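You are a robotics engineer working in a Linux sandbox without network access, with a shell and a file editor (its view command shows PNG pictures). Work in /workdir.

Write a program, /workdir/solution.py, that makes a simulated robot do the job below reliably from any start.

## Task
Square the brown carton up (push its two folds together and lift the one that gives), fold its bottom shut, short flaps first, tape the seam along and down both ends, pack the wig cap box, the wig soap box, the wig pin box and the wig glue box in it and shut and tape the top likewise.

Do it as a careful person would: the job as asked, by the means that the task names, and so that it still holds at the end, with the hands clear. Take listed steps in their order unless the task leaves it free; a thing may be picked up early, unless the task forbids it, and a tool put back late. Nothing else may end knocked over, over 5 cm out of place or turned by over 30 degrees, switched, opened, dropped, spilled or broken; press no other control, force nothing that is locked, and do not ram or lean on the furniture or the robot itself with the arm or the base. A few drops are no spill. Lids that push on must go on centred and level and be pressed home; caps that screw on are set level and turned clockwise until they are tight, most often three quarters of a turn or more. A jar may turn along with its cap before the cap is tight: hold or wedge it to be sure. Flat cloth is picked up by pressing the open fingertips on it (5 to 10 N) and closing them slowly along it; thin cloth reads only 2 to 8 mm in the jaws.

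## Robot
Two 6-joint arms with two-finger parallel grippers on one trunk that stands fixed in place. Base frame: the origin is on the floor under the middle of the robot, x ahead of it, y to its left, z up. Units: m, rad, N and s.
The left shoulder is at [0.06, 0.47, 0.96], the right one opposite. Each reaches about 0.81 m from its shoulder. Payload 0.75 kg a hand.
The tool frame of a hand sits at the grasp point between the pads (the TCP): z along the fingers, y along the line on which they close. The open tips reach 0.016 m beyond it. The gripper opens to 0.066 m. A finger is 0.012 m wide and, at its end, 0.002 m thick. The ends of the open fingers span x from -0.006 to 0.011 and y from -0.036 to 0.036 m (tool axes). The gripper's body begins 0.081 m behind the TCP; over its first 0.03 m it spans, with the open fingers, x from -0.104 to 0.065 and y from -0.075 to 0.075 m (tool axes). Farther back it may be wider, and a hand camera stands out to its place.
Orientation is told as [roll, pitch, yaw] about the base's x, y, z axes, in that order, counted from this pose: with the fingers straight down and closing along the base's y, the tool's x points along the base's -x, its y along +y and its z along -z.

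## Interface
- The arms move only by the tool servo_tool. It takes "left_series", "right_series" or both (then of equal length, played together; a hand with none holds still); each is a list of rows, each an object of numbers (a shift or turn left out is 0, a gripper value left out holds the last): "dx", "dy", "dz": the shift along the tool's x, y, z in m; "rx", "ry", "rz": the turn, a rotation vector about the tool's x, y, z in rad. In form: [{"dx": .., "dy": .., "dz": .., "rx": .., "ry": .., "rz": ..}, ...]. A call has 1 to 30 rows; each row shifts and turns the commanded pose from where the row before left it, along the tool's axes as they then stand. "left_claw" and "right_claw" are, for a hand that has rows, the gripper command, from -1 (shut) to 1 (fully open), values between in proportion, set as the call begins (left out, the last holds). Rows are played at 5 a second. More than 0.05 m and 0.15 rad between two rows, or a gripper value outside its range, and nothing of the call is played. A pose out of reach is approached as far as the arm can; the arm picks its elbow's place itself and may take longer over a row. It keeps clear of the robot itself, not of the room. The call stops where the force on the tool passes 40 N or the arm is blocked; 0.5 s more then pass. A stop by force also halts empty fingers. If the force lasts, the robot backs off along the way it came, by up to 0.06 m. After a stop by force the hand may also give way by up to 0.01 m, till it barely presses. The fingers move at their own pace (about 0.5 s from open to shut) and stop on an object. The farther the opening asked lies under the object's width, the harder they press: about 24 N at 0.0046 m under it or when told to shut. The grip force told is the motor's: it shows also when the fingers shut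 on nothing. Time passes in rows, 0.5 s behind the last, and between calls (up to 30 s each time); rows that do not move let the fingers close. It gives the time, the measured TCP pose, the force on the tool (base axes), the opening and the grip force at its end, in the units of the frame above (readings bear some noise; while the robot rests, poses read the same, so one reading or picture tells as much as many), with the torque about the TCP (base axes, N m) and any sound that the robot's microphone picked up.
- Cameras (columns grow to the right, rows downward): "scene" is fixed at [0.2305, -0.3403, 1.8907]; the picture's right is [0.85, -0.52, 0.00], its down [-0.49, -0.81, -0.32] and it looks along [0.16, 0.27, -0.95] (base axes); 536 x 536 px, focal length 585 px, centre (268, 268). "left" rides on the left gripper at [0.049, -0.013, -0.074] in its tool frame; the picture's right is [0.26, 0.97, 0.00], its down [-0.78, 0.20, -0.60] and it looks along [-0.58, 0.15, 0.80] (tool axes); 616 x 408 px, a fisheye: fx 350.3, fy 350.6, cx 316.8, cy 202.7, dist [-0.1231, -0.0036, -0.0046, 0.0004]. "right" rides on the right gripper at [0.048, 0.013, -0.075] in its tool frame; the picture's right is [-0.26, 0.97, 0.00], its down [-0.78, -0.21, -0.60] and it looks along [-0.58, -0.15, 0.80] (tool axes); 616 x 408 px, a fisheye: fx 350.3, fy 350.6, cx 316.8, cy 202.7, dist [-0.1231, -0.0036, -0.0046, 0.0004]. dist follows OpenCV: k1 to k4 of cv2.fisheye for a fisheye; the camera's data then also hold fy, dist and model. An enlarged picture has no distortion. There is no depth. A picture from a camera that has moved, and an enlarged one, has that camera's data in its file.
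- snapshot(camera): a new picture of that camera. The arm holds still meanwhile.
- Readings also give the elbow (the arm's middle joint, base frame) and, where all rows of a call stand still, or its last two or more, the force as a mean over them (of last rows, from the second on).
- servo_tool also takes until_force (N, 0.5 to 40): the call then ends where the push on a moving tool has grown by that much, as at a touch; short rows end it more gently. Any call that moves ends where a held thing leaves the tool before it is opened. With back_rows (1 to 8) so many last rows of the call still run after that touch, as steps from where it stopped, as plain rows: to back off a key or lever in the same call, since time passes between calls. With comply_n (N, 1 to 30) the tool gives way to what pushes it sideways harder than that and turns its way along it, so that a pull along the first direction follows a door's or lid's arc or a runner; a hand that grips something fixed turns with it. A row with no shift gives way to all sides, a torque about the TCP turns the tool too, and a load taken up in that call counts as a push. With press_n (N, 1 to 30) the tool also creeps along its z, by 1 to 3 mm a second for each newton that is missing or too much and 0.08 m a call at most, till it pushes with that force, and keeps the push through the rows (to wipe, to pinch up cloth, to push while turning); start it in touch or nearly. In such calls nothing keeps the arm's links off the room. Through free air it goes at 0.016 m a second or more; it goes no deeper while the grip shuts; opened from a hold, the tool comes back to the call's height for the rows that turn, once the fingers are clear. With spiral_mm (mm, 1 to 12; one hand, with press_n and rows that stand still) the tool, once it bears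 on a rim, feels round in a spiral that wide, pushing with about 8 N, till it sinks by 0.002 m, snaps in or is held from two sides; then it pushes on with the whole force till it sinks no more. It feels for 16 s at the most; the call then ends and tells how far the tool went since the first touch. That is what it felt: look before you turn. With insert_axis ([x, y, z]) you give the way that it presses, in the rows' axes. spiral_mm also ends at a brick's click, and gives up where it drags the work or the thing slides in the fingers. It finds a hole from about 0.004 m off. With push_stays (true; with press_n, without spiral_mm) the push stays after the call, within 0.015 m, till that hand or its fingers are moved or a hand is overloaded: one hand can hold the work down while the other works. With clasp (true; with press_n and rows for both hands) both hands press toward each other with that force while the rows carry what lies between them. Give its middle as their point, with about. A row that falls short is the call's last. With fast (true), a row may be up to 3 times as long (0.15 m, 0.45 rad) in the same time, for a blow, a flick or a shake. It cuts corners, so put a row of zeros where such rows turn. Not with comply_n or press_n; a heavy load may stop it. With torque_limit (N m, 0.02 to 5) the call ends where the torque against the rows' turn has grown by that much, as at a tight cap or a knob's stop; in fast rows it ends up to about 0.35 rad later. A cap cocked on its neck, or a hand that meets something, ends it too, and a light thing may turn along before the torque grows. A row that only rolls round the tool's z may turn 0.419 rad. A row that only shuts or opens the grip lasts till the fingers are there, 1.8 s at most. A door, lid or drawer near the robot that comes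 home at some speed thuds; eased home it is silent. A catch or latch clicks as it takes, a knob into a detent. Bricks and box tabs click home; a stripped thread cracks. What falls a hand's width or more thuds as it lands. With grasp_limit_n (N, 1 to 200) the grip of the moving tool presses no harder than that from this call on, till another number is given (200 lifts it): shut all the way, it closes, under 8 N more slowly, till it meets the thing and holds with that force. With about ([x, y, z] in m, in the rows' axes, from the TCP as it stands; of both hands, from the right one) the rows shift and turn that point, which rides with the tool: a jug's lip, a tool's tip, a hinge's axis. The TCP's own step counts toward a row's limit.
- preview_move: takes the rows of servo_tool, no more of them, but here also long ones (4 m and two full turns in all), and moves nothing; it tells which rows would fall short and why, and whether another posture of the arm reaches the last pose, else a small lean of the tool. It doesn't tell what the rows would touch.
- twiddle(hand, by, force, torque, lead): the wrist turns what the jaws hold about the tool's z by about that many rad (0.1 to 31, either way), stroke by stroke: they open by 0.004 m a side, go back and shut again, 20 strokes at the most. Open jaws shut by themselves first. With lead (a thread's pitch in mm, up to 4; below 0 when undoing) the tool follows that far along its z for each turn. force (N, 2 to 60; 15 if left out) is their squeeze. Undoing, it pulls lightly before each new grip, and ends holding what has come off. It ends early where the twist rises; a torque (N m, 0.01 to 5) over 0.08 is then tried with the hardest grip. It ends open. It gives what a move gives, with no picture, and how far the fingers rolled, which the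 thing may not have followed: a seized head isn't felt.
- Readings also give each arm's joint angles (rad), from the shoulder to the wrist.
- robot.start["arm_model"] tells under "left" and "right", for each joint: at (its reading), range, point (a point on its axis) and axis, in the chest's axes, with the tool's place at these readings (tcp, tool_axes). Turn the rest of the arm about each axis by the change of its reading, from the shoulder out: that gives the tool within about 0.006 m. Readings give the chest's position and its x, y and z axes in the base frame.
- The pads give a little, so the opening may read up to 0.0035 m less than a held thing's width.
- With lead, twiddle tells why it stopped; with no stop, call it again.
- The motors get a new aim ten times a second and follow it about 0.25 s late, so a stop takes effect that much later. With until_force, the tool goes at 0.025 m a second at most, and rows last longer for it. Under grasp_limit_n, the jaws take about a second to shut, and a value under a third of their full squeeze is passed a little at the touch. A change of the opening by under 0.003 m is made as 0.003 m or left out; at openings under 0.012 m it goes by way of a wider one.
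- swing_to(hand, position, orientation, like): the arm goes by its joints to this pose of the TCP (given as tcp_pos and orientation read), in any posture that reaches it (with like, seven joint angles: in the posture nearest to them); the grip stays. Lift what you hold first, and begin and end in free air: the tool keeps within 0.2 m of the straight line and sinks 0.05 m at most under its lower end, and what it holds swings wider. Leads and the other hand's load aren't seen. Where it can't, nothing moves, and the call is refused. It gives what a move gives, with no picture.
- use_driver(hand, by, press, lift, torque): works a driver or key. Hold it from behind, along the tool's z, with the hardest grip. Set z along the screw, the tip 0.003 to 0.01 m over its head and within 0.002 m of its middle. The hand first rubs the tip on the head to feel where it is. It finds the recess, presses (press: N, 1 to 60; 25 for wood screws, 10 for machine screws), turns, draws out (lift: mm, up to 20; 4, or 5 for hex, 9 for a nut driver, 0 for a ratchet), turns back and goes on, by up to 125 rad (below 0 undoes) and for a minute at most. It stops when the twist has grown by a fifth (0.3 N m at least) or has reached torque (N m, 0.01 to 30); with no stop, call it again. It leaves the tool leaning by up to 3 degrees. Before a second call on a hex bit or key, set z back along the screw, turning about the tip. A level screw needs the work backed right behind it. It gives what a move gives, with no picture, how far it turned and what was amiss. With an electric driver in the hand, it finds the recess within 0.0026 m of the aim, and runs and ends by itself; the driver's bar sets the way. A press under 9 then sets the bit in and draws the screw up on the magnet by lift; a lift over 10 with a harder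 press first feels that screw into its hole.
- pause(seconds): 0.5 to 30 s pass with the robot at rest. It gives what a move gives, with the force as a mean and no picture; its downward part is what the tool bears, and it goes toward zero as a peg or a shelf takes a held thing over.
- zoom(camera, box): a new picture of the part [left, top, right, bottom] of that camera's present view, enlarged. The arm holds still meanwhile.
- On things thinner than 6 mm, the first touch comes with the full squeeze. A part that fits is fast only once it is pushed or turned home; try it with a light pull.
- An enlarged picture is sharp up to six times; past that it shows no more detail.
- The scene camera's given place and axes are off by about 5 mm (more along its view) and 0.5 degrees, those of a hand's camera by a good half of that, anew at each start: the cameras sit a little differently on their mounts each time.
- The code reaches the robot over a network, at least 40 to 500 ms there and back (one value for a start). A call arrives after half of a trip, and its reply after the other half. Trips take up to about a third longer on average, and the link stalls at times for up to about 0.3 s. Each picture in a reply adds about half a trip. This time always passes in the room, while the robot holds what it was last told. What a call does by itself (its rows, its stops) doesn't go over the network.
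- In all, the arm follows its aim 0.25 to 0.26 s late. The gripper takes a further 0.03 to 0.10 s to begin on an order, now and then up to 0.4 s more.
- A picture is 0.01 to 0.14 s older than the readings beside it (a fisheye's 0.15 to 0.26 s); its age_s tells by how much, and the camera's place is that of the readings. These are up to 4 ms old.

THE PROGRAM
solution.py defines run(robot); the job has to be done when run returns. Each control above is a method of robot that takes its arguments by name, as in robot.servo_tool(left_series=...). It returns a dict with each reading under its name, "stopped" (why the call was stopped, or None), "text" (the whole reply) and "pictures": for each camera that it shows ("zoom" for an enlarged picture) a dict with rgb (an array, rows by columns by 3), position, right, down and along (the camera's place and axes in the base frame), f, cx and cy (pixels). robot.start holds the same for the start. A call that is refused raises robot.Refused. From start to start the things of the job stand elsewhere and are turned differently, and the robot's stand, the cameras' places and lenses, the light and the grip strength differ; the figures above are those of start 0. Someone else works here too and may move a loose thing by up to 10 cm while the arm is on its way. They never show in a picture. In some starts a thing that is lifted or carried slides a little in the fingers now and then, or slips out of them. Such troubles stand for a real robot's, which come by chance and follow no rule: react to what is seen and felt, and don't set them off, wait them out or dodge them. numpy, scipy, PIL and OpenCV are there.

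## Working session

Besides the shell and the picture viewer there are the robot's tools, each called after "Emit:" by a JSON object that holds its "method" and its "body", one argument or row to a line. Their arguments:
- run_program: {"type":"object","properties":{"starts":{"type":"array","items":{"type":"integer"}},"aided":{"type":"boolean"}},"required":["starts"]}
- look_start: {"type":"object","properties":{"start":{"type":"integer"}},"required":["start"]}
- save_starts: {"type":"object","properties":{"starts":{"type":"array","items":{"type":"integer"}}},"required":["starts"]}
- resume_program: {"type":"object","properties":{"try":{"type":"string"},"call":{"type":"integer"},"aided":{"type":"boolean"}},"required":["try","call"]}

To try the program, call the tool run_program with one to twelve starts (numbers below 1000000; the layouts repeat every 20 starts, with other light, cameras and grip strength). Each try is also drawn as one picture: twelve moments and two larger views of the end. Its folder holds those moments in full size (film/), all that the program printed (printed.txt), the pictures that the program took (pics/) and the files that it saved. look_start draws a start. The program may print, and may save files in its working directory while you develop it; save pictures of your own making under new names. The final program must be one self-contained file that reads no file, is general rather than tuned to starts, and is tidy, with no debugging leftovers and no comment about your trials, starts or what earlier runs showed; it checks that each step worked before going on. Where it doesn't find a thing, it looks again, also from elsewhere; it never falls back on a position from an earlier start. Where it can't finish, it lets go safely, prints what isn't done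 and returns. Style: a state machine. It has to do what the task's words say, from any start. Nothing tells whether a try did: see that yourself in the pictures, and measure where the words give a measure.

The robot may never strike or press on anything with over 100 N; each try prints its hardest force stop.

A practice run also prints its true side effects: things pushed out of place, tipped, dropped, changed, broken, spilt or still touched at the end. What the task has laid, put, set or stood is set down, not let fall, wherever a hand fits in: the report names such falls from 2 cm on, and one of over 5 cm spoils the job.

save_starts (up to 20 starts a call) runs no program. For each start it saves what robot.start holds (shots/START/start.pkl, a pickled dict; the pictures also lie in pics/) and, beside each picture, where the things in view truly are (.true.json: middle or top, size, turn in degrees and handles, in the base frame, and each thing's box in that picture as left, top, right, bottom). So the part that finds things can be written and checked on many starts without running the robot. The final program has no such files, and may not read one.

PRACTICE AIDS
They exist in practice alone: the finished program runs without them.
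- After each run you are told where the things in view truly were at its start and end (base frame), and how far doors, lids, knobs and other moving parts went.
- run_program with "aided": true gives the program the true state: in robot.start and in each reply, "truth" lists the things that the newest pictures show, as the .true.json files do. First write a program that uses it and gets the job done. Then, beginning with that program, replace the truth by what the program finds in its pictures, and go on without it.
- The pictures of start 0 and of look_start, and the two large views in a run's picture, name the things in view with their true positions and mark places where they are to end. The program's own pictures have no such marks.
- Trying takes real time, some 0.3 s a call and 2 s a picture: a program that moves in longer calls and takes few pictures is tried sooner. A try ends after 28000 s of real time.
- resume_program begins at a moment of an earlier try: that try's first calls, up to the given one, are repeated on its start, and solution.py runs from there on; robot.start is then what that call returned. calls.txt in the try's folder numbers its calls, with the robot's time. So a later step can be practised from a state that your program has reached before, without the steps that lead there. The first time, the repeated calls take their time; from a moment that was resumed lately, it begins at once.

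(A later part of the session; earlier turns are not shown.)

```bash
cd /workdir; cat src/q_tape.py src/m_survey.py
```

```text
# ---------------------------------------------------------------- the tape gun

ROLLER, ROLLER_RADIUS = np.array([0.1415, -0.0505, 0.003]), 0.012
PINCHED = np.array([-0.095, -0.0175, 0.004])
HUNG = np.array([-0.107, -0.02, 0.014])
CHOKED = np.array([-0.046, -0.019, 0.012])
PIVOT = rad(130)
FREE, TRAILS, LEADS = rad([0, 3, -6])
GUN_WEIGHT, SLIDING = 3.0, 0.026
LOOSE, SWIVEL, FIRM, HARDEST = 6, 10, 21, 200
BALANCED = rad(21.3)
HALF = LENGTH / 2 + CARD
END, TOP = HALF + ROLLER_RADIUS, ROLLER_RADIUS
FACING_ENDS = {"left": ((0.12, 0.3, 0.22), (0.08, 0.3, 0.22)), "right": ((-0.16, -0.25, 0.25), (-0.12, -0.28, 0.25))}
GUN_BALLS = np.array([(141.5, -50.5, z, 12) for z in (-17, 0, 17)] + [(x, -17.5, 0, 17) for x in (-137, -110, -80, -50)]
                     + [(37 + 32 * np.cos(a), 9 + 32 * np.sin(a), z, 22) for a in np.arange(8) * np.pi / 4 for z in (-7, 7)]
                     + [(105, -30, z, 16) for z in (-13, 13)]) / 1000


def gun_hold(pivot, pinch=PINCHED, play=0.0):
    """The tool in the gun's frame, once the gun has swung this far between the fingertips and tipped in its play."""
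    return pose(pinch, rot(Z, -play) @ rot(Y, -pivot) @ DOWN) @ pose((0.004 - TIP) * Z)


def gun_raised(G, angle, tilt, pinch, lean=0.0, play=0.0):
    """The tool's pose, tilted by so much, when the gun that lay at G is raised about its roller by an angle."""
    share = angle / (np.pi / 2)
    R = G[:3, :3] @ rot(Y, angle) @ rot(Z, lean * share ** 2)
    edge = ROLLER * [1, 1, 0] - HALVES[GUN] * Z
    drawn = np.array([-np.clip(G[0, 3] - 0.33, 0.07, 0.16), 0.04, 0])
    foot = apply(G, edge + drawn * min(1.6 * share + 0.6 * min(share, 0.45), 1)) + ROLLER_RADIUS * np.sin(angle) * Z
    return pose(foot - R @ edge, R) @ gun_hold(angle + tilt, pinch, play * share ** 2)


def gun_standing(G, pinch, pivot, play=0.0):
    return gun_raised(G, np.pi / 2, pivot - np.pi / 2, pinch, BALANCED, play)


def gun_on(roller, lean):
    """The gun in a seam's frame (x the way of taping, z up), its handle leaning ahead of the roller."""
    R = rot(Y, lean) @ np.column_stack([-Z, -X, Y])
    return pose(roller - R @ ROLLER, R)


def seam_frame(k):
    return k.T @ pose((HEIGHT / 2 + CARD) * Z, rot(Z, np.pi))


def fit_hold(colours, tool):
    """Pinch, pivot and play of the gun in the fingers, as some views from the other hand show them; and how well they do."""
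    covers = [Cover(picture, GUN) for picture in colours]
    steps = np.r_[0.004, 0.002, 0.004, rad(3), rad(2)]

    def weights(values):
        return covered(covers, GUN, tool @ inv(gun_hold(values[3], values[:3], values[4])), HALVES[GUN])

    def polished(values):
        simplex = values / steps + np.r_[np.zeros((1, 5)), np.eye(5)]
        return steps * minimize(lambda v: -weights(v * steps)[0], simplex[0], method="Nelder-Mead",
                                options={"initial_simplex": simplex, "xatol": 0.05, "fatol": np.inf}).x

    tries = sorted((np.array([x, PINCHED[1], z, pivot, 0]) for x in np.arange(-0.12, -0.02, 0.012) for z in (-0.012, 0, 0.012)
                    for pivot in rad(np.arange(90, 170, 8))), key=lambda values: weights(values)[0])
    best = max(map(polished, tries[-3:]), key=lambda values: weights(values)[0])
    weight, pixels = weights(best)
    return best, weight / (pixels + 300)


def tape_shares(views, k):
    """How much of the tape, which is less blue than the card beside it, shows down the far wall, along the seam and down the near wall."""
    S, colours, shares = seam_frame(k), [Colours(view) for view in views], []
    walls = [(side * X, [(side * HALF, 0, -z) for z in np.linspace(0.008, 0.03, 6)]) for side in (-1, 1)]
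    for normal, line in (walls[0], (Z, [(s, 0, 0) for s in np.linspace(-0.1, 0.1, 21)]), walls[1]):
        points, shown = apply(S, line + np.outer((-0.05, 0.05, -0.006, 0.006), Y)[:, None]), False
        for picture in colours:
            blue, free = read_out(np.dstack([picture.blue, picture.free]), picture.view.pixels(points)).transpose(2, 0, 1)
            seen = (free > 0.99) & (unit(picture.view.T[:3, 3] - points) @ S[:3, :3] @ normal > 0.2)
            card = np.where(seen, blue, np.inf)[:2].min(0)
            shown |= np.isfinite(card) & (seen & (blue < card - 0.05))[2:].all(0)
        shares.append(shown.mean())
    return np.array(shares)


class Taper(Folder):

    def carry(self, pivot, pinch, play=FREE):
        self.pivot, self.pinch, self.play = pivot, pinch, play
        self.loads["left"] = np.c_[apply(inv(gun_hold(pivot, pinch, FREE)), GUN_BALLS[:, :3]), GUN_BALLS[:, 3]]

    def grip_handle(self, force, rows=4):
        self.body.grip(rows=rows, limit=force, left=0.0)
        if not 0.016 < self.body["left"].width < 0.03:
            raise Trouble("the fingers aren't on the gun's handle")

    def regrip(self, T, force):
        """Slide the open fingers along the handle of the standing gun, and shut them again."""
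        self.body.grip(rows=2, left=SLIDING)
        self.gcheck("open")
        self.body.move(0.08, left=T)
        self.gcheck("slid")
        jammed = abs(self.body["left"].width - SLIDING) > 0.0012
        self.grip_handle(force)
        if jammed:
            raise Trouble("the handle has jammed in the fingers")

    def fetch_gun(self):
        """Pinch the handle, lift the gun till it hangs, stand it on its roller and take it again close to the roll."""
        G = self.things[GUN][0]
        rising = [shifted(gun_raised(G, s * np.pi / 2, s ** 2 * (PIVOT - np.pi / 2), PINCHED), 0.05 * s ** 4 * Z) for s in np.linspace(0, 1, 9)]
        self.enter(choose("left", [(0, 0, [shifted(rising[0], 0.07 * Z)] + rising)], hand_balls("left", 0.05), self.fixed(but=[GUN]),
                          None, self.body["left"].joints), 0.05)
        self.body.move(0.08, left=shifted(rising[0], 0.033 * Z))
        if not self.stays(GUN, "left"):
            raise Trouble("the tape gun has been moved")
        self.body.move(0.08, left=rising[0])
        self.body.settle("left")
        self.grip_handle(FIRM)
        self.gcheck("gripped")
        del self.things[GUN]
        self.carry(PIVOT, HUNG)
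        self.body.move(0.12, push={"left": np.outer(np.linspace(1, GUN_WEIGHT, 8), Z)}, left=rising[1:])
        self.gcheck("lifted")
        self.grip_handle(LOOSE, 5)
        self.gcheck("hangs")
        self.grip_handle(FIRM, 1)
        standing = gun_standing(G, HUNG, PIVOT)
        self.body.move(0.08, push={"left": [GUN_WEIGHT * Z, 0 * Z]}, left=[shifted(standing, 0.02 * Z), standing])
        self.gcheck("stands")
        self.regrip(gun_standing(G, CHOKED, PIVOT), HARDEST)
        self.carry(PIVOT, CHOKED)
        self.body.move(0.1, push={"left": GUN_WEIGHT * Z}, left=shifted(self.body["left"].goal, 0.04 * Z))
        self.gcheck("lifted")

    def measure_gun(self):
        """Show the gun to the right hand's camera from two sides, to find how it sits in the fingers."""
        left, axes = self.body["left"], seam_frame(self.carton)[:3, :3]
        self.enter(choose("left", [(0, 0, [self.gun_at(-0.03, 0.08, 0, FREE)])], self.shape("left"), self.fixed(), None, left.joints))
        for bearings in ((35, 75), (25, 60)):
            views = []
            for a in rad(bearings):
                self.watch("right", apply(left.at @ inv(gun_hold(self.pivot, self.pinch)), 0.02 * X),
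                           [axes @ [r * np.cos(a), r * np.sin(a), z] for r, z in ((0.28, 0.1), (0.28, 0.04), (0.24, 0.15))])
                views += self.views("right")
                views[-1].hidden = []
            values, quality = fit_hold([Colours(view) for view in views], left.at)
            self.hcheck(views, values, quality)
            if quality > 0.6:
                return self.carry(values[3], values[:3], values[4])
        raise Trouble("the gun doesn't show in the left hand")

    def return_gun(self):
        """Stand the gun on its roller, take it again far up the handle and lay it down where it lay."""
        G = self.gun_home
        standing = gun_standing(G, self.pinch, self.pivot, 0.8 * self.play)
        sliding = [gun_standing(G, PINCHED + 0.006 * Z, pivot) for pivot in (PIVOT, rad(110))]
        sinking = [gun_raised(G, rad(angle), rad(tilt), PINCHED + 0.006 * Z * angle / 90, BALANCED)
                   for angle, tilt in ((77, 33), (64, 46), (52, 38), (40, 28), (27, 18), (13, 8), (0, 0))]
        path = [shifted(standing, 0.05 * Z), standing] + sliding + sinking
        self.enter(choose("left", [(0, 0, path)], hand_balls("left", 0.03), self.fixed(), None, self.body["left"].joints))
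        self.gcheck("above")
        self.body.move(0.06, push={"left": [GUN_WEIGHT * Z, 0 * Z]}, left=[shifted(standing, 0.012 * Z), shifted(standing, -0.003 * Z)])
        self.gcheck("stands")
        self.regrip(sliding, FIRM)
        self.carry(rad(110), PINCHED)
        self.gcheck("shut")
        self.body.move(0.1, push={"left": Z}, left=sinking[:2])
        self.gcheck("tilted")
        self.grip_handle(SWIVEL, 1)
        self.body.move(0.12, left=sinking[2:])
        self.gcheck("lies")
        self.body.grip(rows=2, limit=HARDEST, left=0.045)
        self.loads["left"], self.things[GUN] = NO_LOAD, (G, HALVES[GUN])
        self.body.move(0.12, push={"left": 0 * Z}, left=shifted(sinking[-1], 0.08 * Z))
        self.gcheck("left")

    def hold_flaps(self, along=0.07):
        """Press both long flaps flat with the open fingertips of the right hand."""
        S = seam_frame(self.carton)
        options = []
        for lean in (25, 35, 45):
            for flip in (1, -1):
                R = rot(Y, rad(lean)) @ aim(-Z, flip * Y)
                options.append(((lean, flip), ((lean - 35) / 20) ** 2, [S @ tip_pose(along * X + z * Z, R, 0.005 * np.sign(-R[2, 0])) for z in (0.075, 0.04, 0.0)]))
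        way = choose("right", options, hand_balls("right", 0.052), self.fixed(), None, self.body["right"].joints)
        self.enter(way, 0.052)
        self.body.move(0.06, push={"right": [0 * Z, -9 * Z]}, right=[way.path[1], shifted(way.path[2], 0.005 * Z)])
        self.check("holds")
        if self.body["right"].miss()[2] > 0.008:
            raise Trouble("the long flaps don't go down")

    def hold_side(self):
        """Move the right hand out of the gun's way, and pin the carton down beside the seam."""
        S = seam_frame(self.carton)
        lane = [(S @ pose([0.1, 0, 0.15]), np.array([0.25, 0.032, 0.15]))]
        options = []
        for out in (20, 30, 40, 50):
            for ahead in (0, 15, 30, 45):
                for spin in range(0, 360, 45):
                    R = rot(Y, rad(ahead)) @ rot(X, rad(-out)) @ DOWN @ rot(Z, rad(spin))
                    side = S @ tip_pose(np.array([0.06, 0.058, 0.0]), R)
                    options.append(((out, ahead, spin), (out / 50) ** 2 + (ahead / 60) ** 2, [shifted(side, 0.03 * Z), side]))
        way = choose("right", options, hand_balls("right", 0), self.fixed() + lane, None, self.body["right"].joints, 0.03)
        self.body.move(0.08, right=shifted(self.body["right"].goal, 0.03 * Z), push={"right": 0 * Z})
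        self.body.move(0.12, {"right": 0.0}, right=way.path[0])
        self.body.move(0.05, right=shifted(way.path[1], 0.004 * Z), push={"right": -9 * Z})

    def gun_at(self, s, z, lean, play):
        """The left hand's pose that puts the roller's axle at a place along the seam and over the carton's top."""
        return seam_frame(self.carton) @ gun_on(np.array([s, 0, z]), rad(lean)) @ gun_hold(self.pivot, self.pinch, play)

    def roll(self, *stations, speed=0.05):
        """Take the roller through stations (s, z, lean, play, push along, push down); tells what was heard."""
        ahead = seam_frame(self.carton)[:3, 0]
        self.body.move(speed, rows=2, left=[self.gun_at(*at[:4]) for at in stations],
                       push={"left": [(GUN_WEIGHT - at[5]) * Z + at[4] * ahead for at in stations]})
        self.gcheck(str(np.round(stations[-1], 3).tolist()))
        if np.linalg.norm(self.body["left"].miss()) > 0.011 or not 0.016 < self.body["left"].width < 0.0265:
            raise Trouble("the roller has caught on something")
        return str(self.body.reply.get("heard"))

    def bear(self, s, way, z, lean, play):
        """Press the roller on an end wall till the tape takes or the load shows; gives where it was sent."""
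        least = self.body["left"].width
        for depth in np.arange(0, 0.037, 0.006):
            heard = self.roll((s + way * depth, z, lean, play, way * 3.5, 0))
            least = min(least, self.body["left"].width)
            lag = -way * self.body["left"].miss() @ seam_frame(self.carton)[:3, 0]
            if "rip" in heard or self.body["left"].width > least + 0.0014 or lag > 0.0055:
                break
        return s + way * (depth + min(0.005, 0.008 - lag))

    def run_tape(self):
        """Roll the tape up the far wall, along the seam and down the near wall, and cut it there."""
        self.roll((-END - 0.02, 0.02, 0, FREE, 0, 0), (-END - 0.02, -0.043, 0, FREE, 0, 0), speed=0.08)
        s = self.bear(-END - 0.004, 1, -0.043, 10, TRAILS)
        self.roll((s, -0.004, 10, TRAILS, 3.5, 0), speed=0.03)
        self.roll((-END, 0.002, 6, FREE, 0, 0), (-END, 0.022, 6, FREE, 0, 0), (0.02 - HALF, 0.022, 6, FREE, 0, 0))
        self.roll((0.02 - HALF, TOP, 8, FREE, 0, 6))
        self.roll((0.012 - HALF, TOP, 8, FREE, 0, 6))
        self.roll((-0.075, TOP, 8, FREE, 0, 7))
        self.roll((-0.045, TOP, 8, FREE, 0, 7))
        self.hold_side()
        for s in (0.0, 0.05, HALF - 0.01):
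            self.roll((s, TOP, 8, FREE, 0, 6.5))
        self.roll((HALF - 0.01, TOP + 0.015, 15, FREE, 0, 0), (END + 0.012, TOP + 0.008, 54, FREE, 0, 0), speed=0.1)
        self.roll((END + 0.012, -0.019, 54, FREE, 0, 0))
        s = self.bear(END + 0.004, -1, -0.019, 52, LEADS)
        self.roll((s, -0.044, 52, LEADS, -3.5, 0), speed=0.03)
        for lean in (44, 38, 32):
            if "snap" in self.roll((s, -0.044, lean, LEADS, -3.5, 0), speed=0.1):
                break

    def lift_gun(self):
        """Take the roller off the carton from wherever it is, and far enough up to part tape that still runs to it."""
        G = inv(seam_frame(self.carton)) @ self.body["left"].at @ inv(gun_hold(self.pivot, self.pinch))
        s, _, z = apply(G, ROLLER)
        lean = np.degrees(np.arctan2(-G[0, 0], -G[2, 0]))
        out = np.sign(s) * (END + 0.035) if z < 0.005 and abs(s) > 0.07 else s
        stations = ((out, z + 0.005, lean), (out, max(z, 0.03), min(lean, 20)), (np.clip(s, -HALF, HALF), 0.08 if z < -0.02 else 0.125, 5))
        self.body.move(0.1, left=[self.gun_at(*at, FREE) for at in stations], push={"left": np.tile(GUN_WEIGHT * Z, (3, 1))})

    def lay_tape(self):
        """Hold the long flaps down with the right hand and tape them with the left."""
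        stations = ((-END - 0.03, 0.03, 0, FREE), (-END - 0.03, -0.045, 0, FREE), (0, TOP, 8, FREE), (END, TOP, 8, FREE), (END, -0.05, 52, LEADS))
        way = choose("left", [(0, 0, [self.gun_at(*at) for at in stations])], self.shape("left"), self.fixed(), None, self.body["left"].joints)
        self.enter(way)
        self.hold_flaps()
        self.carton = self.carton.folded(("front", "back"), np.pi / 2)
        try:
            self.run_tape()
        finally:
            self.lift_gun()
        self.body.move(0.08, right=shifted(self.body["right"].goal, 0.06 * Z), push={"right": 0 * Z})


# ---------------------------------------------------------------- looking round

LOOKOUTS = np.array([(0.3, -0.5, 2.4, 0.1, 0.6, -0.7), (-0.2, -0.4, 2.5, 0.4, 1.1, -1.1), (-0.2, 0.3, 1.1, 0.3, 1.3, -1.8),
                     (1.2, -0.1, 2.2, -1.1, 1.4, -1.0), (0.8, -0.2, 2.0, -0.9, 0.8, -0.4), (1.2, -0.2, 2.2, -0.7, 0.8, 0.3),
                     (0.8, 0.1, 1.8, 0.1, 1.0, 0.2), (0.2, -0.4, 2.0, 0.0, 1.1, -0.6)])
PARKED, RAISED, OVERHEAD = ({hand: np.array(offsets) * [1, SIDE[hand], 1] for hand in HANDS} for offsets in (
    ((-0.1, 0.3, 0.31), (-0.03, 0.33, 0.3), (-0.13, 0.33, 0.26)),
    ((-0.12, 0.2, 0.4), (-0.05, 0.24, 0.38), (-0.16, 0.24, 0.34)),
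    ((-0.04, 0.07, 0.25), (-0.09, 0.04, 0.25), (0.0, 0.12, 0.23))))


def mirrored(hand, q):
    """A posture of the right arm, as the given arm takes it."""
    s = -SIDE[hand]
    return q * np.array([s, 1, 1, s, 1, s])


def leaning_sheet(points):
    """The block of the leaflet that stands behind the work: the plane with the most spots on it."""
    points = points[distances(points, [block((0.45, -0.45, TABLE + 0.02), (1.05, 0.65, TABLE + 0.3))]) < 0]
    if len(points) < 100:
        return None
    a, b, c = points[np.random.default_rng(0).integers(len(points), size=(3, 300))]
    normals = unit(np.cross(b - a, c - a))
    on = (np.abs(points @ normals.T - (a * normals).sum(1)) < 0.005) & (np.abs(normals[:, 0]) > 0.3)
    points = points[on[:, on.sum(0).argmax()]]
    normal = np.linalg.svd(points - points.mean(0), full_matrices=False)[2][2]
    R = aim(normal, Z)
    left, right = np.percentile(points @ R[:, 0], (1, 99))
    foot = points.mean(0) - R[:, 1] * (points[:, 2].mean() - TABLE) / R[2, 1]
    middle = foot + R[:, 0] * ((left + right) / 2 - foot @ R[:, 0]) + 0.15 * R[:, 1]
    return pose(middle, R), np.array([(right - left) / 2 + 0.03, 0.15, 0.005])


class Surveyor(Bench):

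    def views(self, *hands):
        self.robot.pause(seconds=0.5)
        return [View(self.robot.snapshot(camera=hand)["pictures"][hand], self.body[hand], self.gains[hand], self.arm(other(hand)))
                for hand in hands]

    def calibrate(self):
        """Look over the table from many postures, and find the errors of the arms from what the pictures have in common."""
        self.gains = {hand: np.ones(3, np.float32) for hand in HANDS}
        views = self.views(*HANDS)
        for hand in HANDS:
            for q in mirrored(hand, LOOKOUTS) + [0.25 * (hand == "right"), 0, 0, 0, 0, 0]:
                self.body.swing(hand, forward(hand, q), q)
                views += self.views(hand)
        sightings = Sightings(views)
        errors, meeting = sightings.fit()
        self.note("calibrated", meeting, len(sightings.pairs), [(e * np.r_[[57.3] * 6, [1000] * 3, [57.3] * 3]).round(2) for e in errors.values()])
        if meeting < 500:
            raise Trouble("the pictures have too little in common to calibrate the arms by")
        self.body.correct(errors)
        self.mounts = {view.hand: view.mount for view in views}
        self.gains = {hand: white_balance([view for view in views if view.hand == hand]) for hand in HANDS}
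        for view in views:
            view.errors, view.T, view.gains = errors[view.hand], view.placed(errors[view.hand]), self.gains[view.hand]
        return views, sightings.points(errors)

    def take_stock(self):
        """Calibrate, and find the leaflet, the things on their trays and, roughly, the flat carton between them."""
        views, points = self.calibrate()
        self.dump("cal", views)
        sheet = leaning_sheet(points)
        self.things = {"leaflet": sheet} if sheet else {}
        colours = [Colours(view) for view in views]
        for name in HALVES:
            if not self.found(name, colours):
                self.search(name)
        self.gun_home = self.things[GUN][0]
        row = np.array([self.things[name][0][:3, 3] for name in BOXES]) * [1, 1, 0]
        along = np.linalg.svd(row - row.mean(0))[2][0]
        self.things["gun tray"] = shifted(self.gun_home, (TABLE + 0.005 - self.gun_home[2, 3]) * Z), np.array([0.17, 0.075, 0.005])
        self.things["order tray"] = pose(row.mean(0) + (TABLE + 0.005) * Z, aim(Z, np.cross(Z, along))), np.array([0.16, 0.075, 0.005])
        self.carton = Carton(pose(), rad(2)).on_table(LYING, (row.mean(0) + self.gun_home[:3, 3]) / 2)

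    def watch(self, hand, target, offsets):
        """Bring a hand's camera to one of some offsets from a point, which then shows between the open fingers."""
        options = [((number, roll), number / 2, [pose(target + offset, aim(-offset, X) @ rot(Z, rad(roll)) @ rot(X, rad(-9))) @ inv(self.mounts[hand])])
                   for number, offset in enumerate(np.array(offsets)) for roll in range(0, 360, 20)]
        self.enter(choose(hand, options, hand_balls(hand, JAW), self.obstacles(hand), None, self.body[hand].joints, 0.05), JAW)

    def park(self, hand, places=PARKED):
        """Take a hand out of the way, to where its camera sees the carton."""
        self.watch(hand, self.carton.T[:3, 3], places[hand])

    def found(self, name, colours, foot=TRAY_FLOOR):
        """Whether a thing shows in some views; its place is then noted."""
        taken = [self.things[GUN]] if name != GUN and GUN in self.things else []
        halves = [HALVES[name]] + [HALVES[name][[0, 2, 1]]] * (name in self.fumbled)
        fits = [(*fit_thing(colours, name, half, spot_thing(colours, name, half, foot, taken)), half) for half in halves]
        T, quality, _, half = max(fits, key=lambda fit: fit[2])
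        self.tcheck(name, T, quality, colours)
        if quality < (0.35 if name == GUN else 0.12) or distances(T[:3, 3], taken) < 0.02:
            return False
        self.things[name] = T, half
        return True

    def shows(self, name):
        """Look for a thing outside of the carton, from above: where it last was, and then all over its side of the table."""
        hand = "left" if name == GUN else "right"
        last = [self.things[name][0][:3, 3]] if name in self.things else []
        for place in last + [np.array([0.43, y * SIDE[hand], TABLE]) for y in (0.3, 0.45, 0.1)]:
            self.watch(hand, place, OVERHEAD[hand] * (1.2 if name == GUN else 1))
            view, = self.views(hand)
            view.hidden += self.carton.blocks() if self.carton else []
            if self.found(name, [Colours(view)]):
                return True
        return False

    def search(self, name):
        if not self.shows(name):
            raise Trouble("the %s isn't to be seen" % name)

    def stays(self, name, hand):
        """Whether a thing, seen from a hand that is about to take it, is still where it was noted."""
        T, half = self.things[name]
        colours = [Colours(view) for view in self.views(hand)]
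        now, quality, _ = fit_thing(colours, name, half, T)
        self.tcheck(name, now, quality, colours)
        moved = inv(T) @ now
        turn = wrap(np.arctan2(moved[1, 0], moved[0, 0]), np.pi)
        return quality > 0.1 and (np.abs(moved[:2, 3]) < (0.02 if name == GUN else 0.009, 0.008)).all() and abs(turn) < rad(8)

    def find_carton(self, first=PARKED):
        """Look at the carton from both sides, and from higher up if need be; gives the views."""
        for places in (first, RAISED):
            for hand in HANDS:
                self.park(hand, places)
            views = self.views(*HANDS)
            edges, fits = [Edges(view) for view in views], []
            guesses = [self.carton] + [guess for guess in self.maybe if guess is not self.carton]
            for reach, turn in ((0.03, rad(15)), (0.12, rad(36))):
                fits += [fit_carton(edges, guess, reach, turn) for guess in guesses]
                best = max(fits, key=lambda fit: fit[1])[0]
                if clearness(edges, best) > 0.085:
                    break
            self.kcheck(views, best, clearness(edges, best), fits)
            if clearness(edges, best) > 0.05:
                self.carton, self.maybe = best, [best]
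                return views
        raise Trouble("the carton isn't to be seen")

    def follow_carton(self, hand):
        """Check with one parked hand that the carton still stands where it was seen."""
        edges = [Edges(view) for view in self.views(hand)]
        k = fit_carton(edges, self.carton, 0.02, rad(9))[0]
        self.kcheck([e.view for e in edges], k, clearness(edges, k), [])
        if clearness(edges, k) < 0.06 or gap(k.T, self.carton.T)[0] > 0.008:
            self.find_carton()
```

```bash
cd /workdir; cat src/n_square.py exp/dev2.py; cat tools/mk.py tools/sl.py
```

```text
# ---------------------------------------------------------------- squaring the carton up

LYING = np.column_stack([Y, Z, X])
BUCKLING = ((24, 0.0015), (26, 0.003), (26, 0.0))
CORNERS = (2, 8, 20, 30, 45, 60, 75, 90, 101, 112, 122, 129, 131)
PUSHES = (24, 24, 13, 10, 7, 6, 5, 4, 4, 4, 4, 4, 5)
TILTS = {"left": (2, 8, 20, 24, 18, 12, 9, 9, 11, 22, 32, 39, 41), "right": (0, 0, 0, 0, 2, 4, 6, 9, 11, 22, 32, 39, 41)}
EASING = ((120, 32), (108, 20), (96, 8), (88, 0))
LEAVING = ((0.02, 0.01), (0.03, 0.06))
SQUARED_Y, EDGE, BESIDE, PINNING = 0.06, 0.0055, 0.011, 8


class Squarer(Surveyor):

    def flat_shift(self):
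        """How far to drag the flat carton, so that it is within easy reach and leaves both hands room."""
        k = self.carton
        left_hand = apply(k.T, [(y, 0.055, -0.031) for y in np.arange(0.281, 0, -0.035)])
        right_side = apply(k.T, [(-0.185, 0, -0.127), (-0.185, 0, 0.127)] + [(y, 0, 0) for y in np.arange(-0.205, 0, 0.05)])

        def cost(shift):
            camera, *knuckles = distances(left_hand + shift, parts(GUN, *self.things[GUN])) - 0.016
            return (tight(camera, 0.03) / 3 + tight(min(knuckles), 0.025)
                    + tight(distances(right_side + shift, [self.things["order tray"]]).min(), 0.018)
                    + (max(abs(k.T[0, 3] + shift[0] - 0.412) - 0.008, 0) / 0.012) ** 2 + (shift[1] / 0.06) ** 2)

        best = min(grid(0.18, 0.005) * [1, 0.6, 0], key=cost)
        return best * (cost(0 * best) > cost(best) + 1.5)

    def drag_flat(self):
        """Press the flat carton down with open fingertips, ahead of its middle, and pull it along the table."""
        k, shift = self.carton, self.flat_shift()
        top = np.r_[(k.T[:3, 3] + 0.075 * unit(shift))[:2], TABLE + 0.017]
        ways = []
        for hand in HANDS:
            out, options = unit((top - shoulder(hand)) * [1, 1, 0]), []
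            for lean in (0, 6, 12):
                at = tip_pose(top, aim(out * np.sin(rad(lean)) - Z * np.cos(rad(lean)), np.cross(Z, out)))
                options.append((lean, (lean / 8) ** 2, [shifted(at, d) for d in (0.03 * Z, 0 * Z, shift - 0.005 * Z, shift + 0.03 * Z)]))
            ways.append(choose(hand, options, hand_balls(hand, 0.045), self.fixed(), None, self.body[hand].joints))
        way = min(ways, key=lambda way: way.cost)
        hand = way.hand
        self.enter(way, 0.045)
        self.body.move(0.06, **{hand: way.path[1]})
        self.body.land(**{hand: -9 * Z})
        self.body.move(0.03, push={hand: [-7 * Z, 3 * unit(shift) - 7 * Z]}, **{hand: [shifted(self.body[hand].goal, s * shift) for s in (0.1, 1)]})
        self.body.move(0.08, push={hand: 0 * Z}, **{hand: way.path[3]})
        self.carton = k.at(shifted(k.T, shift))

    def square(self, attempt):
        """Push the two folds together, lift one, bend the carton well past square and let it spring back.

        The right arm can't lift while it pushes hard far from its shoulder; there the left fold is lifted first.
        """
        k = self.carton
        across = unit(k.T[:3, 0] * [1, 1, 0])
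        foot = np.r_[k.panels()["front"][0][:2, 3], TABLE] - across * LENGTH / 2
        begun = np.degrees(k.corner) if k.corner > rad(12) else 0
        far = np.linalg.norm((foot - WIDTH * across - shoulder("right"))[:2]) > 0.53
        stages = [(begun, 0, np.interp(begun, CORNERS, PUSHES))]
        stages += [s for s in zip(CORNERS, TILTS["left" if far else "right"], PUSHES) if s[0] > 1.2 * begun]
        free = distances(foot + np.outer((-0.127, 0, 0.127), np.cross(across, Z)), [self.things["order tray"]]).min() - 0.012
        slide = 0 if begun else np.clip(foot[1] + LENGTH / 2 - min(SQUARED_Y, self.things[GUN][0][1, 3] - 0.3), 0, max(free, 0))
        found = {hand: np.zeros(3) for hand in HANDS}

        def fold(hand, corner, tilt, key, off=0.0, up=0.0):
            """The pose that puts the edge of the shut fingertips on a fold's hinge."""
            (lean, flip, more), rise = key, max(corner, 2) - tilt
            if hand == "left":
                reach = LENGTH * np.array([np.cos(rad(tilt)), np.sin(rad(tilt))])
                steep, lean = np.interp(corner, (25, 90), (71, 42 + more)), lean - np.interp(corner, (25, 90), (0, 10))
            else:
                steep = np.interp(corner, (15, 35, 90, 160), (60 + more, 54, 52, 35))
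                reach = -WIDTH * np.cos(rad(rise)), max(WIDTH * np.sin(rad(rise)), 2 * EDGE * np.cos(rad(steep)) - CARD)
            tip = foot + found[hand] + (reach[0] + SIDE[hand] * off - np.interp(rise, (20, 80), (0, slide))) * across + (reach[1] + CARD + up) * Z
            fingers = -SIDE[hand] * across * np.cos(rad(steep)) - Z * np.sin(rad(steep))
            return tip_pose(tip, rot(across, -rad(lean)) @ aim(fingers, flip * SIDE[hand] * np.cross(across, Z)), -EDGE * flip)

        def shaped(corner, tilt):
            state = Carton(pose(R=rot(np.cross(across, Z), rad(tilt)) @ aim(np.cross(across, Z), Z)), rad(max(corner, 2)))
            left = apply(state.panels()["front"][0], [LENGTH / 2, 0, -CARD / 2])
            return state.at(shifted(state.T, apply(fold("left", corner, tilt, (0, 1, 0)), [-EDGE, 0, TIP]) - left)).blocks()

        def lying(corner, share):
            middle = foot + (LENGTH / 2 - share * slide - WIDTH / 2 * np.cos(rad(corner))) * across
            return Carton(k.T, rad(corner)).on_table(aim(np.cross(across, Z), Z), middle)

        ways, course = {}, [s[:2] for s in stages] + list(EASING)
        scene = [([], [])] * 2 + [([], shaped(*s)) for s in course]
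        for hand, leans in (("left", (15, 25, 35)), ("right", (0, 10, 20, 30))):
            keys = [(lean, flip, more) for lean in leans for flip in (1, -1) for more in (0, 8)]
            options = [(key, ((key[0] - leans[0]) / 20) ** 2 + 0.5 * (key[1] < 0) + key[2] / 10,
                        [fold(hand, begun, 0, key, BESIDE, up) for up in (0.04, 0)] + [fold(hand, *s, key) for s in course]
                        + [fold(hand, 88, 0, key, *step) for step in LEAVING]) for key in keys]
            ways[hand] = choose(hand, options, hand_balls(hand, 0), self.fixed(but=TRAYS), lambda key: scene, self.body[hand].joints)
        for way in ways.values():
            self.enter(way, 0.0)

        def both(corner, tilt, off=0.0, up=0.0):
            return {hand: fold(hand, corner, tilt, way.key, off, up) for hand, way in ways.items()}

        def diagonal(poses):
            left, right = (apply(poses[hand], [-EDGE * ways[hand].key[1], 0, TIP]) for hand in HANDS)
            return left - right

        def span():
            return np.linalg.norm(diagonal({hand: self.body[hand].at for hand in HANDS}))

        def run(speed, states):
            poses = [both(corner, tilt) for corner, tilt, _ in states]
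            pinned = [None if corner > 25 else "right" if tilt else "left" for corner, tilt, _ in states]
            push = {hand: [-SIDE[hand] * state[2] * unit(diagonal(p)) - PINNING * Z * (hand == low) for state, p, low in zip(states, poses, pinned)]
                    for hand in HANDS}
            self.body.move(speed, push=push, rows=3, **{hand: [p[hand] for p in poses] for hand in HANDS})

        def over_table(hand, T):
            return apply(T, [EDGE * ways[hand].key[1], 0, TIP])[2] - TABLE

        def buckle(force, higher):
            """With the left tip pinned on the table, push the flat carton against it and lift a fold."""
            found["right"][2] += higher
            self.body.move(0.05, push={"right": 0 * Z}, **both(0, 0))
            self.body.settle("right", within=0.001)
            found["right"] += (found["left"] - found["right"]) @ across * across
            self.body.move(0.02, right=both(0, 0, -0.005)["right"])
            found["right"] += (self.body["right"].miss() @ across + 0.005) * across
            self.body["right"].yield_to(both(0, 0)["right"])
            run(0.03, [(0, 0, force)])
            flat = span()
            self.check("pressed")
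            if abs(flat - LENGTH - WIDTH) > 0.014 or self.body["left"].miss()[2] > 0.002:
                raise Trouble("the fingertips don't bear on the folds")
            run(0.02, [(corner, tilt, force) for corner, tilt, _ in stages[1:3]] + stages[3:4])
            self.note("span", round(flat * 1000, 1), round(span() * 1000, 1), {hand: (1000 * off).round(1) for hand, off in found.items()})
            self.check("opening")
            if not flat - 0.014 < span() < flat - 0.0025:
                raise Trouble("the flat carton doesn't open")

        beside, feeling = both(begun, 0, BESIDE), HANDS[:1 if begun else 2]
        self.body.move(0.05, **{hand: shifted(T, (0.004 - over_table(hand, T)) * Z * (hand in feeling)) for hand, T in beside.items()})
        self.body.land(**{hand: -PINNING * Z for hand in feeling})
        for hand in feeling:
            T = self.body[hand].goal
            found[hand] = np.r_[(T - beside[hand])[:2, 3], over_table(hand, T)] + SIDE[hand] * BESIDE * across * (not begun)
        self.note("table", {hand: (1000 * off).round(1) for hand, off in found.items()})
        if max(off[2] for off in found.values()) > 0.005:
            raise Trouble("a hand has come down on something")
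        self.maybe += [lying(corner, share) for corner, share in ((90, 1), (70, 1), (45, 0.5), (20, 0))]
        if not begun:
            buckle(*BUCKLING[attempt % len(BUCKLING)])
        run(0.045, stages[0 if begun else 4:])
        self.check("opened")
        self.robot.pause(seconds=17)
        self.check("held")
        run(0.06, [(*state, 1) for state in EASING])
        self.body.move(0.08, push={hand: 0 * Z for hand in HANDS}, **{hand: [both(88, 0, *step)[hand] for step in LEAVING] for hand in HANDS})
        self.carton = lying(90, 1)
def gun_now(j, hand='left'):
    b = j.body; t = b.robot.truth['red tape gun']; A = b[hand].at; d = unit(np.array(t['centre']) - t['handles'][0]); y = A[:3, 1]
    x = unit(d - y * (d @ y)); return gun_truth(b.robot, np.column_stack([x, y, np.cross(x, y)]))
def gcheck(j, tag):
    b = j.body; G = gun_now(j); T = inv(b['left'].at) @ G; I = lambda v: ','.join('%d' % round(x) for x in v)
    S = seam_frame(j.carton); L = inv(S) @ G
    log('[%d t%.0f] %s' % (b.robot.n, b.robot.t, tag), ' '.join('%s m %s F %s w%.1f' % (h[0].upper(), I(S[:3, :3].T @ b[h].miss() * 1000), I(S[:3, :3].T @ b[h].force), b[h].width * 1000) for h in HANDS),
        '| gun%s pinch %s pivot %.0f play %.1f roller %s lean %.0f axis %s' % ('' if 'red tape gun' in b.robot.fresh else ' OLD', I(apply(inv(T), [0, 0, TIP - 0.004]) * 1000), np.degrees(np.arctan2(T[2, 0], -T[0, 0])), np.degrees(np.arcsin(T[1, 0])),
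        I(apply(L, ROLLER) * 1000), np.degrees(np.arctan2(-L[0, 0], -L[2, 0])), I(L[:3, 2] * 57.3)), 'own %.0f %.0f' % (np.degrees(np.arctan2(G[2, 1], -G[2, 0])), np.degrees(np.arcsin(G[2, 2]))), 'grip %.1f' % b.reply['left_grip_force'])
    return G
def dump_views(j, name, views, **more):
    pickle.dump(dict(views=[dict(v.__dict__) for v in views], truth=dict(j.robot.truth), fresh=list(j.robot.fresh), errors={h: j.body[h].errors for h in HANDS},
                     joints={h: (j.body[h].joints, j.body[h].width) for h in HANDS}, **more), open('v_%s.pkl' % name, 'wb'))

# dev wrapper for the state machine: logs against the truth when aided, dumps views, checkpoints at each state
I_ = lambda v: ','.join('%d' % round(x) for x in v)
class DevJob(Job):
    def __init__(self, robot):
        b, extra = begin(robot)
        Job.__init__(self, b.robot) if CK is None else None
        self.robot, self.body = b.robot, b
        if extra:
            state = dict(extra); LAST[0] = Carton(state.pop('LAST'))
            for k, v in state.items():
                if k in ('carton',): v = v and Carton(*v)
                if k == 'maybe': v = [Carton(*x) for x in v]
                if k == 'pick': w = Way.__new__(Way); w.__dict__.update(v); v = w
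                setattr(self, k, v)
            self.visits[self.state, self.taped] -= 1
    troubles = 0
    def note(self, *w):
        log('   ', *w); self.troubles += w[0] == 'TROUBLE'
    def aided(self): return bool(self.robot.truth)
    def entering(self, state):
        log('STATE %s [%d t%.0f]' % (state, self.robot.n, self.robot.t))
        s = {k: v for k, v in self.__dict__.items() if k not in ('robot', 'body')}; pk = lambda c: (c.T, c.corner, c.flaps)
        if self.carton is not None: s['carton'] = pk(self.carton)
        s['maybe'] = [pk(c) for c in self.maybe]
        if 'pick' in s: s['pick'] = dict(s['pick'].__dict__)
        pickle.dump(dict(n=self.robot.n, arms={h: self.body[h].__dict__ for h in HANDS}, scene={k: v for k, v in SCENE.items() if k != 'rgb'}, extra=dict(s, LAST=LAST[0].T if LAST[0] is not None else pose()), truth=self.robot.truth), open('ck_%d.pkl' % self.robot.n, 'wb'))
    def hands(self, tag):
        b = self.body
        return '[%d t%.0f] %s ' % (self.robot.n, self.robot.t, tag) + ' '.join('%s m %s w%.0f' % (h[0].upper(), I_(b[h].miss() * 1000), b[h].width * 1000) for h in HANDS if b[h].goal is not None)
    def truek(self, near):
        if not any(k in self.robot.fresh for k in ('left wall', 'right wall', 'back wall')) or sum('flap' in k or 'wall' in k for k in self.robot.fresh) < 3: return None
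        Ts = [near.T] + ([LAST[0].T] if LAST[0] is not None else [])
        cands = [T @ np.diag(d) for T in Ts for d in ([1., 1, 1, 1], [1., -1, -1, 1], [-1., -1, 1, 1], [-1., 1, -1, 1])]
        k = LAST[0] = min((carton_truth(self.robot, T) for T in cands), key=lambda c: c.err); err = k.err
        if k.T[:3, 2] @ near.T[:3, 2] < 0: k = k.flipped()
        if k.T[:3, 0] @ near.T[:3, 0] < 0: k = Carton(k.T @ np.diag([-1., -1, 1, 1]), k.corner, k.flaps[[2, 3, 0, 1, 6, 7, 4, 5]])
        k.err = err
        return k
    def kstr(self, k):
        return '%s az%.0f ez %s co%.0f fl %s' % (I_(k.T[:3, 3] * 1000), np.degrees(np.arctan2(-k.T[0, 1], k.T[1, 1]) if abs(k.T[2, 0]) > .7 else k.heading()), I_(k.T[:3, 2] * 10), np.degrees(k.corner), I_(np.degrees(k.flaps[4:])))
    def check(self, tag):
        k = self.truek(self.carton) if self.aided() else None
        log('  ' + self.hands(tag), '| true ' + self.kstr(k) if k else '')
    def dump(self, name, views, **more):
        if DUMP: dump_views(self, '%03d_%s' % (self.robot.n, name) if name != 'cal' else name, views, **more)
    def kcheck(self, views, k, q, fits):
        t = self.truek(k) if self.aided() else None
        log('  SEEN', self.kstr(k), 'q%.2f' % q, I_(sorted((f[1] for f in fits), reverse=True)[:4]), '| true ' + self.kstr(t) if t else '')
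        pk = lambda c: (c.T, c.corner, c.flaps)
        self.dump('look', views, carton=pk(t or k), belief=pk(self.carton), seen=pk(k), maybe=[pk(c) for c in self.maybe])
    def tcheck(self, name, T, q, colours):
        t = self.robot.fresh.get(name) or self.robot.truth.get(name)
        log('  FOUND', name, I_(T[:3, 3] * 1000), 'y%.0f q%.2f' % (np.degrees(np.arctan2(T[1, 0], T[0, 0])), q), '| true %s y%s t%s' % (I_(np.array(t['centre']) * 1000), t['yaw'], t.get('tilt')) if t else '')
        if len(colours) < 3: self.dump(name.split()[1], [c.view for c in colours], name_=name, T=T)
    def hcheck(self, views, values, q):
        log('  HELD', I_(values[:3] * 1000), I_(np.degrees(values[3:])), 'q%.2f' % q); self.dump('held', views, tool=self.body['left'].at); self.gcheck('held')
    def gcheck(self, tag):
        if self.aided() and 'red tape gun' in self.robot.truth: gcheck(self, tag)
        else: log('  ' + self.hands(tag))
    def bcheck(self, name, tag):
        t = self.robot.truth.get(name)
        log('  ' + self.hands(tag), '| %s in carton %s in tool %s yaw %s tilt %s' % ('' if name in self.robot.fresh else 'OLD', I_(apply(inv(self.carton.T), t['centre']) * 1000), I_(apply(inv(self.body['right'].at), t['centre']) * 1000), t['yaw'], t.get('tilt')) if t else '')
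    def may(self, state):
        return Job.may(self, state) and not (STOP and STOP(self, state))
    def give_up(self, trouble):
        log('GIVE UP', self.state, trouble)
        if not (STOP and STOP(self, self.state)): Job.give_up(self, trouble)
def run(robot):
    j = DevJob(robot)
    try: j.run()
    except Exception as e:
        import traceback; log(traceback.format_exc()); print('FAILED', repr(e))
    log('END', j.state, 'taped', j.taped, j.unpacked, 't%.0f' % j.robot.t); print('END', j.state, j.taped, len(j.unpacked))
DUMP, STOP = True, lambda j, state: j.troubles > 4 and state == 'look'
# usage: mk.py EXPFILE [RUN CKNAME]
import sys,glob,base64,zlib,pickle
src=''.join(open(f).read() for f in sorted(glob.glob('src/[a-y]_*.py')))
src=src[:src.index('def run(robot):')]
ck='None'
if len(sys.argv)>2:
    run=glob.glob('runs/%s*'%sys.argv[2])[0]
    raw=open('%s/ck_%s.pkl'%(run,sys.argv[3]),'rb').read()
    ck=repr(base64.b64encode(zlib.compress(raw)).decode())
    print('resume',run,'call',pickle.loads(raw)['n'])
out=src+open('exp/dev.py').read()+open('exp/dev2.py').read()+'CK = %s\n'%ck+open(sys.argv[1]).read()
compile(out,'solution.py','exec')
open('solution.py','w').write(out)
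# compact log: sl.py RUN_startN [from call] [to call] ; flags env: R=1 roll lines, G=1 gun lines, C=1 check lines, F=1 found, P=1 plans
import sys,glob,re,os
E=lambda k:os.environ.get(k)
for d in sorted(glob.glob('/workdir/runs/%s'%sys.argv[1]) or glob.glob('/workdir/runs/%s*'%sys.argv[1])):
    a=int(sys.argv[2]) if len(sys.argv)>2 else 0; b=int(sys.argv[3]) if len(sys.argv)>3 else 9999
    n=0; out=[]; heard=''
    for l in open(d+'/log.txt'):
        l=l.rstrip(); m=re.search(r'\[(\d+) t\d+\]',l)
        if m: n=int(m.group(1))
        if not a<=n<=b: continue
        s=l.strip()
        if s.startswith('STATE'): out.append('\n%s@%d'%(s.split()[1],n) if s.split()[1] not in ('look','retreat','count','inspect') or E('S') else s.split()[1]+'@%d'%n)
        elif s.startswith('SEEN'):
            m=re.match(r'SEEN (\S+) (az\S+) ez (\S+) (co\S+) fl (\S+) (q\S+) (\S*) ?(?:\| true (\S+) (az\S+) ez \S+ (co\S+) fl (\S+))?',s); g=m.groups()
            t=' '.join(g[i] for i in (0,1,3,4,5))
            if g[7]:
                v=lambda x:[float(y) for y in re.findall(r'-?\d+',x)]
                dp=max(abs(p-q) for p,q in zip(v(g[0]),v(g[7]))); da=abs(v(g[1])[0]-v(g[8])[0]); df=max(abs(p-q) for p,q in zip(v(g[4]),v(g[10]))); dc=abs(v(g[3])[0]-v(g[9])[0])
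                if dp>6 or da>2 or df>6 or dc>3: t+=' !TRUE '+' '.join(g[7:])
            if E('S') or '!' in t or float(g[5][1:])<0.06: out.append('{'+t+'}')
        elif s.startswith(('TROUBLE','GIVE','END','tape [','Traceback','File','TypeError','ValueError','KeyError','IndexError','refused')): out.append('**'+s[:110].replace('the force on the tool passed its limit','force')+'**' if not s.startswith('tape') else s)
        elif s.startswith('..'):
            h=re.search(r"heard: ([^']*)",s); heard=h.group(1) if h else ''
            if h and re.search('thud|crack|click',heard): out.append('HEARD '+heard)
        elif s.startswith('HELD'): out.append(s)
        elif s.startswith('FOUND'):
            if E('F'): out.append('\n  '+s)
        elif s.startswith(('left (','right (','left 0','right 0')):
            c=float(re.search(r'cost (\S+)',s).group(1))
            if E('P') or c>14: out.append('\n  '+re.sub(r'np.float64|(?<=\.\d\d)\d+','',s.split(' [')[0]))
        elif s.startswith('travel'):
            if E('P') or float(s.split()[2])>10: out.append(s)
        elif re.match(r'\[\d+ t\d+\] \[',s):
            if E('R'):
                m=re.match(r'\[(\d+) t\d+\] \[(.*?)\] L m (\S+) (?:F \S+ )?(w\S+) R m (\S+).*?(?:pivot (\S+) play (\S+) roller (\S+) lean (\S+) axis (\S+).*)?$',s); g=m.groups(); v=[float(x) for x in g[1].split(',')]
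                out.append('\n  %s to %d,%d l%d: m %s %s R %s'%(g[0],v[0]*1000,v[1]*1000,v[2],g[2],g[3],g[4])+(' pv%s pl%s at %s l%s ax %s'%g[5:] if g[5] else '')+' '+heard)
            heard=''
        elif '| gun' in s:
            if E('G'): out.append('\n  '+re.sub(r' F [-0-9,]+| R m.*?(?= \|)| axis \S+| t\d+(?=\])','',s))
        elif E('C'): out.append('\n  '+re.sub(r' t\d+(?=\])| ez 0,0,10|array','',s)[:170])
    print('=====',d.split('/')[-1],' '.join(out))
```

```bash
cd /workdir; ls runs | tail -12; F=1 C=1 P=1 python3 tools/sl.py 096_start6 340 430 | cut -c1-220
```

```text
095_start2
095_start3
095_start6
095_start9
096_start0
096_start1
096_start10
096_start12
096_start3
096_start5
096_start6
096_start9
===== 096_start6 
  [340] spread L m 0,-7,6 w0 R m 1,5,13 w0 | true 371,58,792 az5 co88 fl -68,0,-73,0 look@341 
  left (0, 240) cost 0.6 gap 96 graze inf travel left 0.5 2 
  right (0, 260) cost 0.1 gap 154 graze inf travel right 0.5 2 
pack@348 
  right (0, 0) cost 0.5 gap 44 graze inf travel right 0.5 2 
  FOUND wig cap box 223,-113,761 y89 q0.47 | true 219,-114,761 y-91.0 t0 
  right (34, -22) cost 5.1 gap 20 graze inf travel right 1.6 2 
  FOUND wig cap box 221,-112,761 y90 q0.41 | true 219,-114,761 y-91.0 t0 
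  [358] down L m -1,0,-1 w66 R m 0,2,5 w65 |  in carton -171,-161,-31 in tool 14,1,17 yaw -91.0 tilt 0 **TROUBLE the fingers aren't on the long sides of the wig cap box** retreat@360 look@363 
  left (0, 260) cost 0.1 gap 126 graze inf travel left 0.5 2 
  right (0, 220) cost 0.4 gap 156 graze inf travel right 1.4 2 
pack@371 
  right (0, 0) cost 0.6 gap 45 graze inf travel right 0.5 2 
  FOUND wig cap box 222,-112,761 y89 q0.56 | true 218,-113,761 y-91.0 t0 
  right (34, -22) cost 5.1 gap 20 graze inf travel right 1.6 2 
  FOUND wig cap box 221,-111,761 y90 q0.44 | true 218,-113,761 y-91.0 t0 
  [381] down L m 2,0,2 w66 R m -1,0,0 w66 |  in carton -170,-160,-31 in tool 9,2,14 yaw -91.0 tilt 0 **TROUBLE the fingers aren't on the long sides of the wig cap box** retreat@383 look@386 
  left (0, 260) cost 0.1 gap 126 graze inf travel left 0.5 2 
  right (0, 220) cost 0.4 gap 156 graze inf travel right 1.4 2 
pack@394 
  right (0, 0) cost 0.6 gap 45 graze inf travel right 0.5 2 
  FOUND wig cap box 222,-111,761 y88 q0.71 | true 218,-113,761 y-91.0 t0 
  right (34, -22) cost 5.1 gap 19 graze inf travel right 1.6 2 
  FOUND wig cap box 221,-112,761 y89 q0.44 | true 218,-113,761 y-91.0 t0 
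  [404] down L m -1,-1,-3 w66 R m -1,0,0 w66 |  in carton -170,-161,-31 in tool 10,1,14 yaw -91.0 tilt 0 **TROUBLE the fingers aren't on the long sides of the wig cap box** retreat@406 look@409 
  left (0, 260) cost 0.1 gap 126 graze inf travel left 0.5 2 
  right (0, 220) cost 0.4 gap 156 graze inf travel right 1.4 2 
pack@417 
  right (0, 0) cost 0.7 gap 44 graze inf travel right 0.5 2 
  FOUND wig cap box 221,-111,761 y88 q0.45 | true 217,-112,761 y-91.0 t0 
  right (34, -22) cost 5.2 gap 18 graze inf travel right 1.7 2 
  FOUND wig cap box 220,-110,761 y90 q0.40 | true 217,-112,761 y-91.0 t0 
  [428] down L m -1,-1,-2 w66 R m 1,0,0 w66 |  in carton -169,-162,-31 in tool 10,3,15 yaw -91.0 tilt 0 **TROUBLE the fingers aren't on the long sides of the wig cap box** retreat@430 **GIVE UP look the fingers aren't on
```

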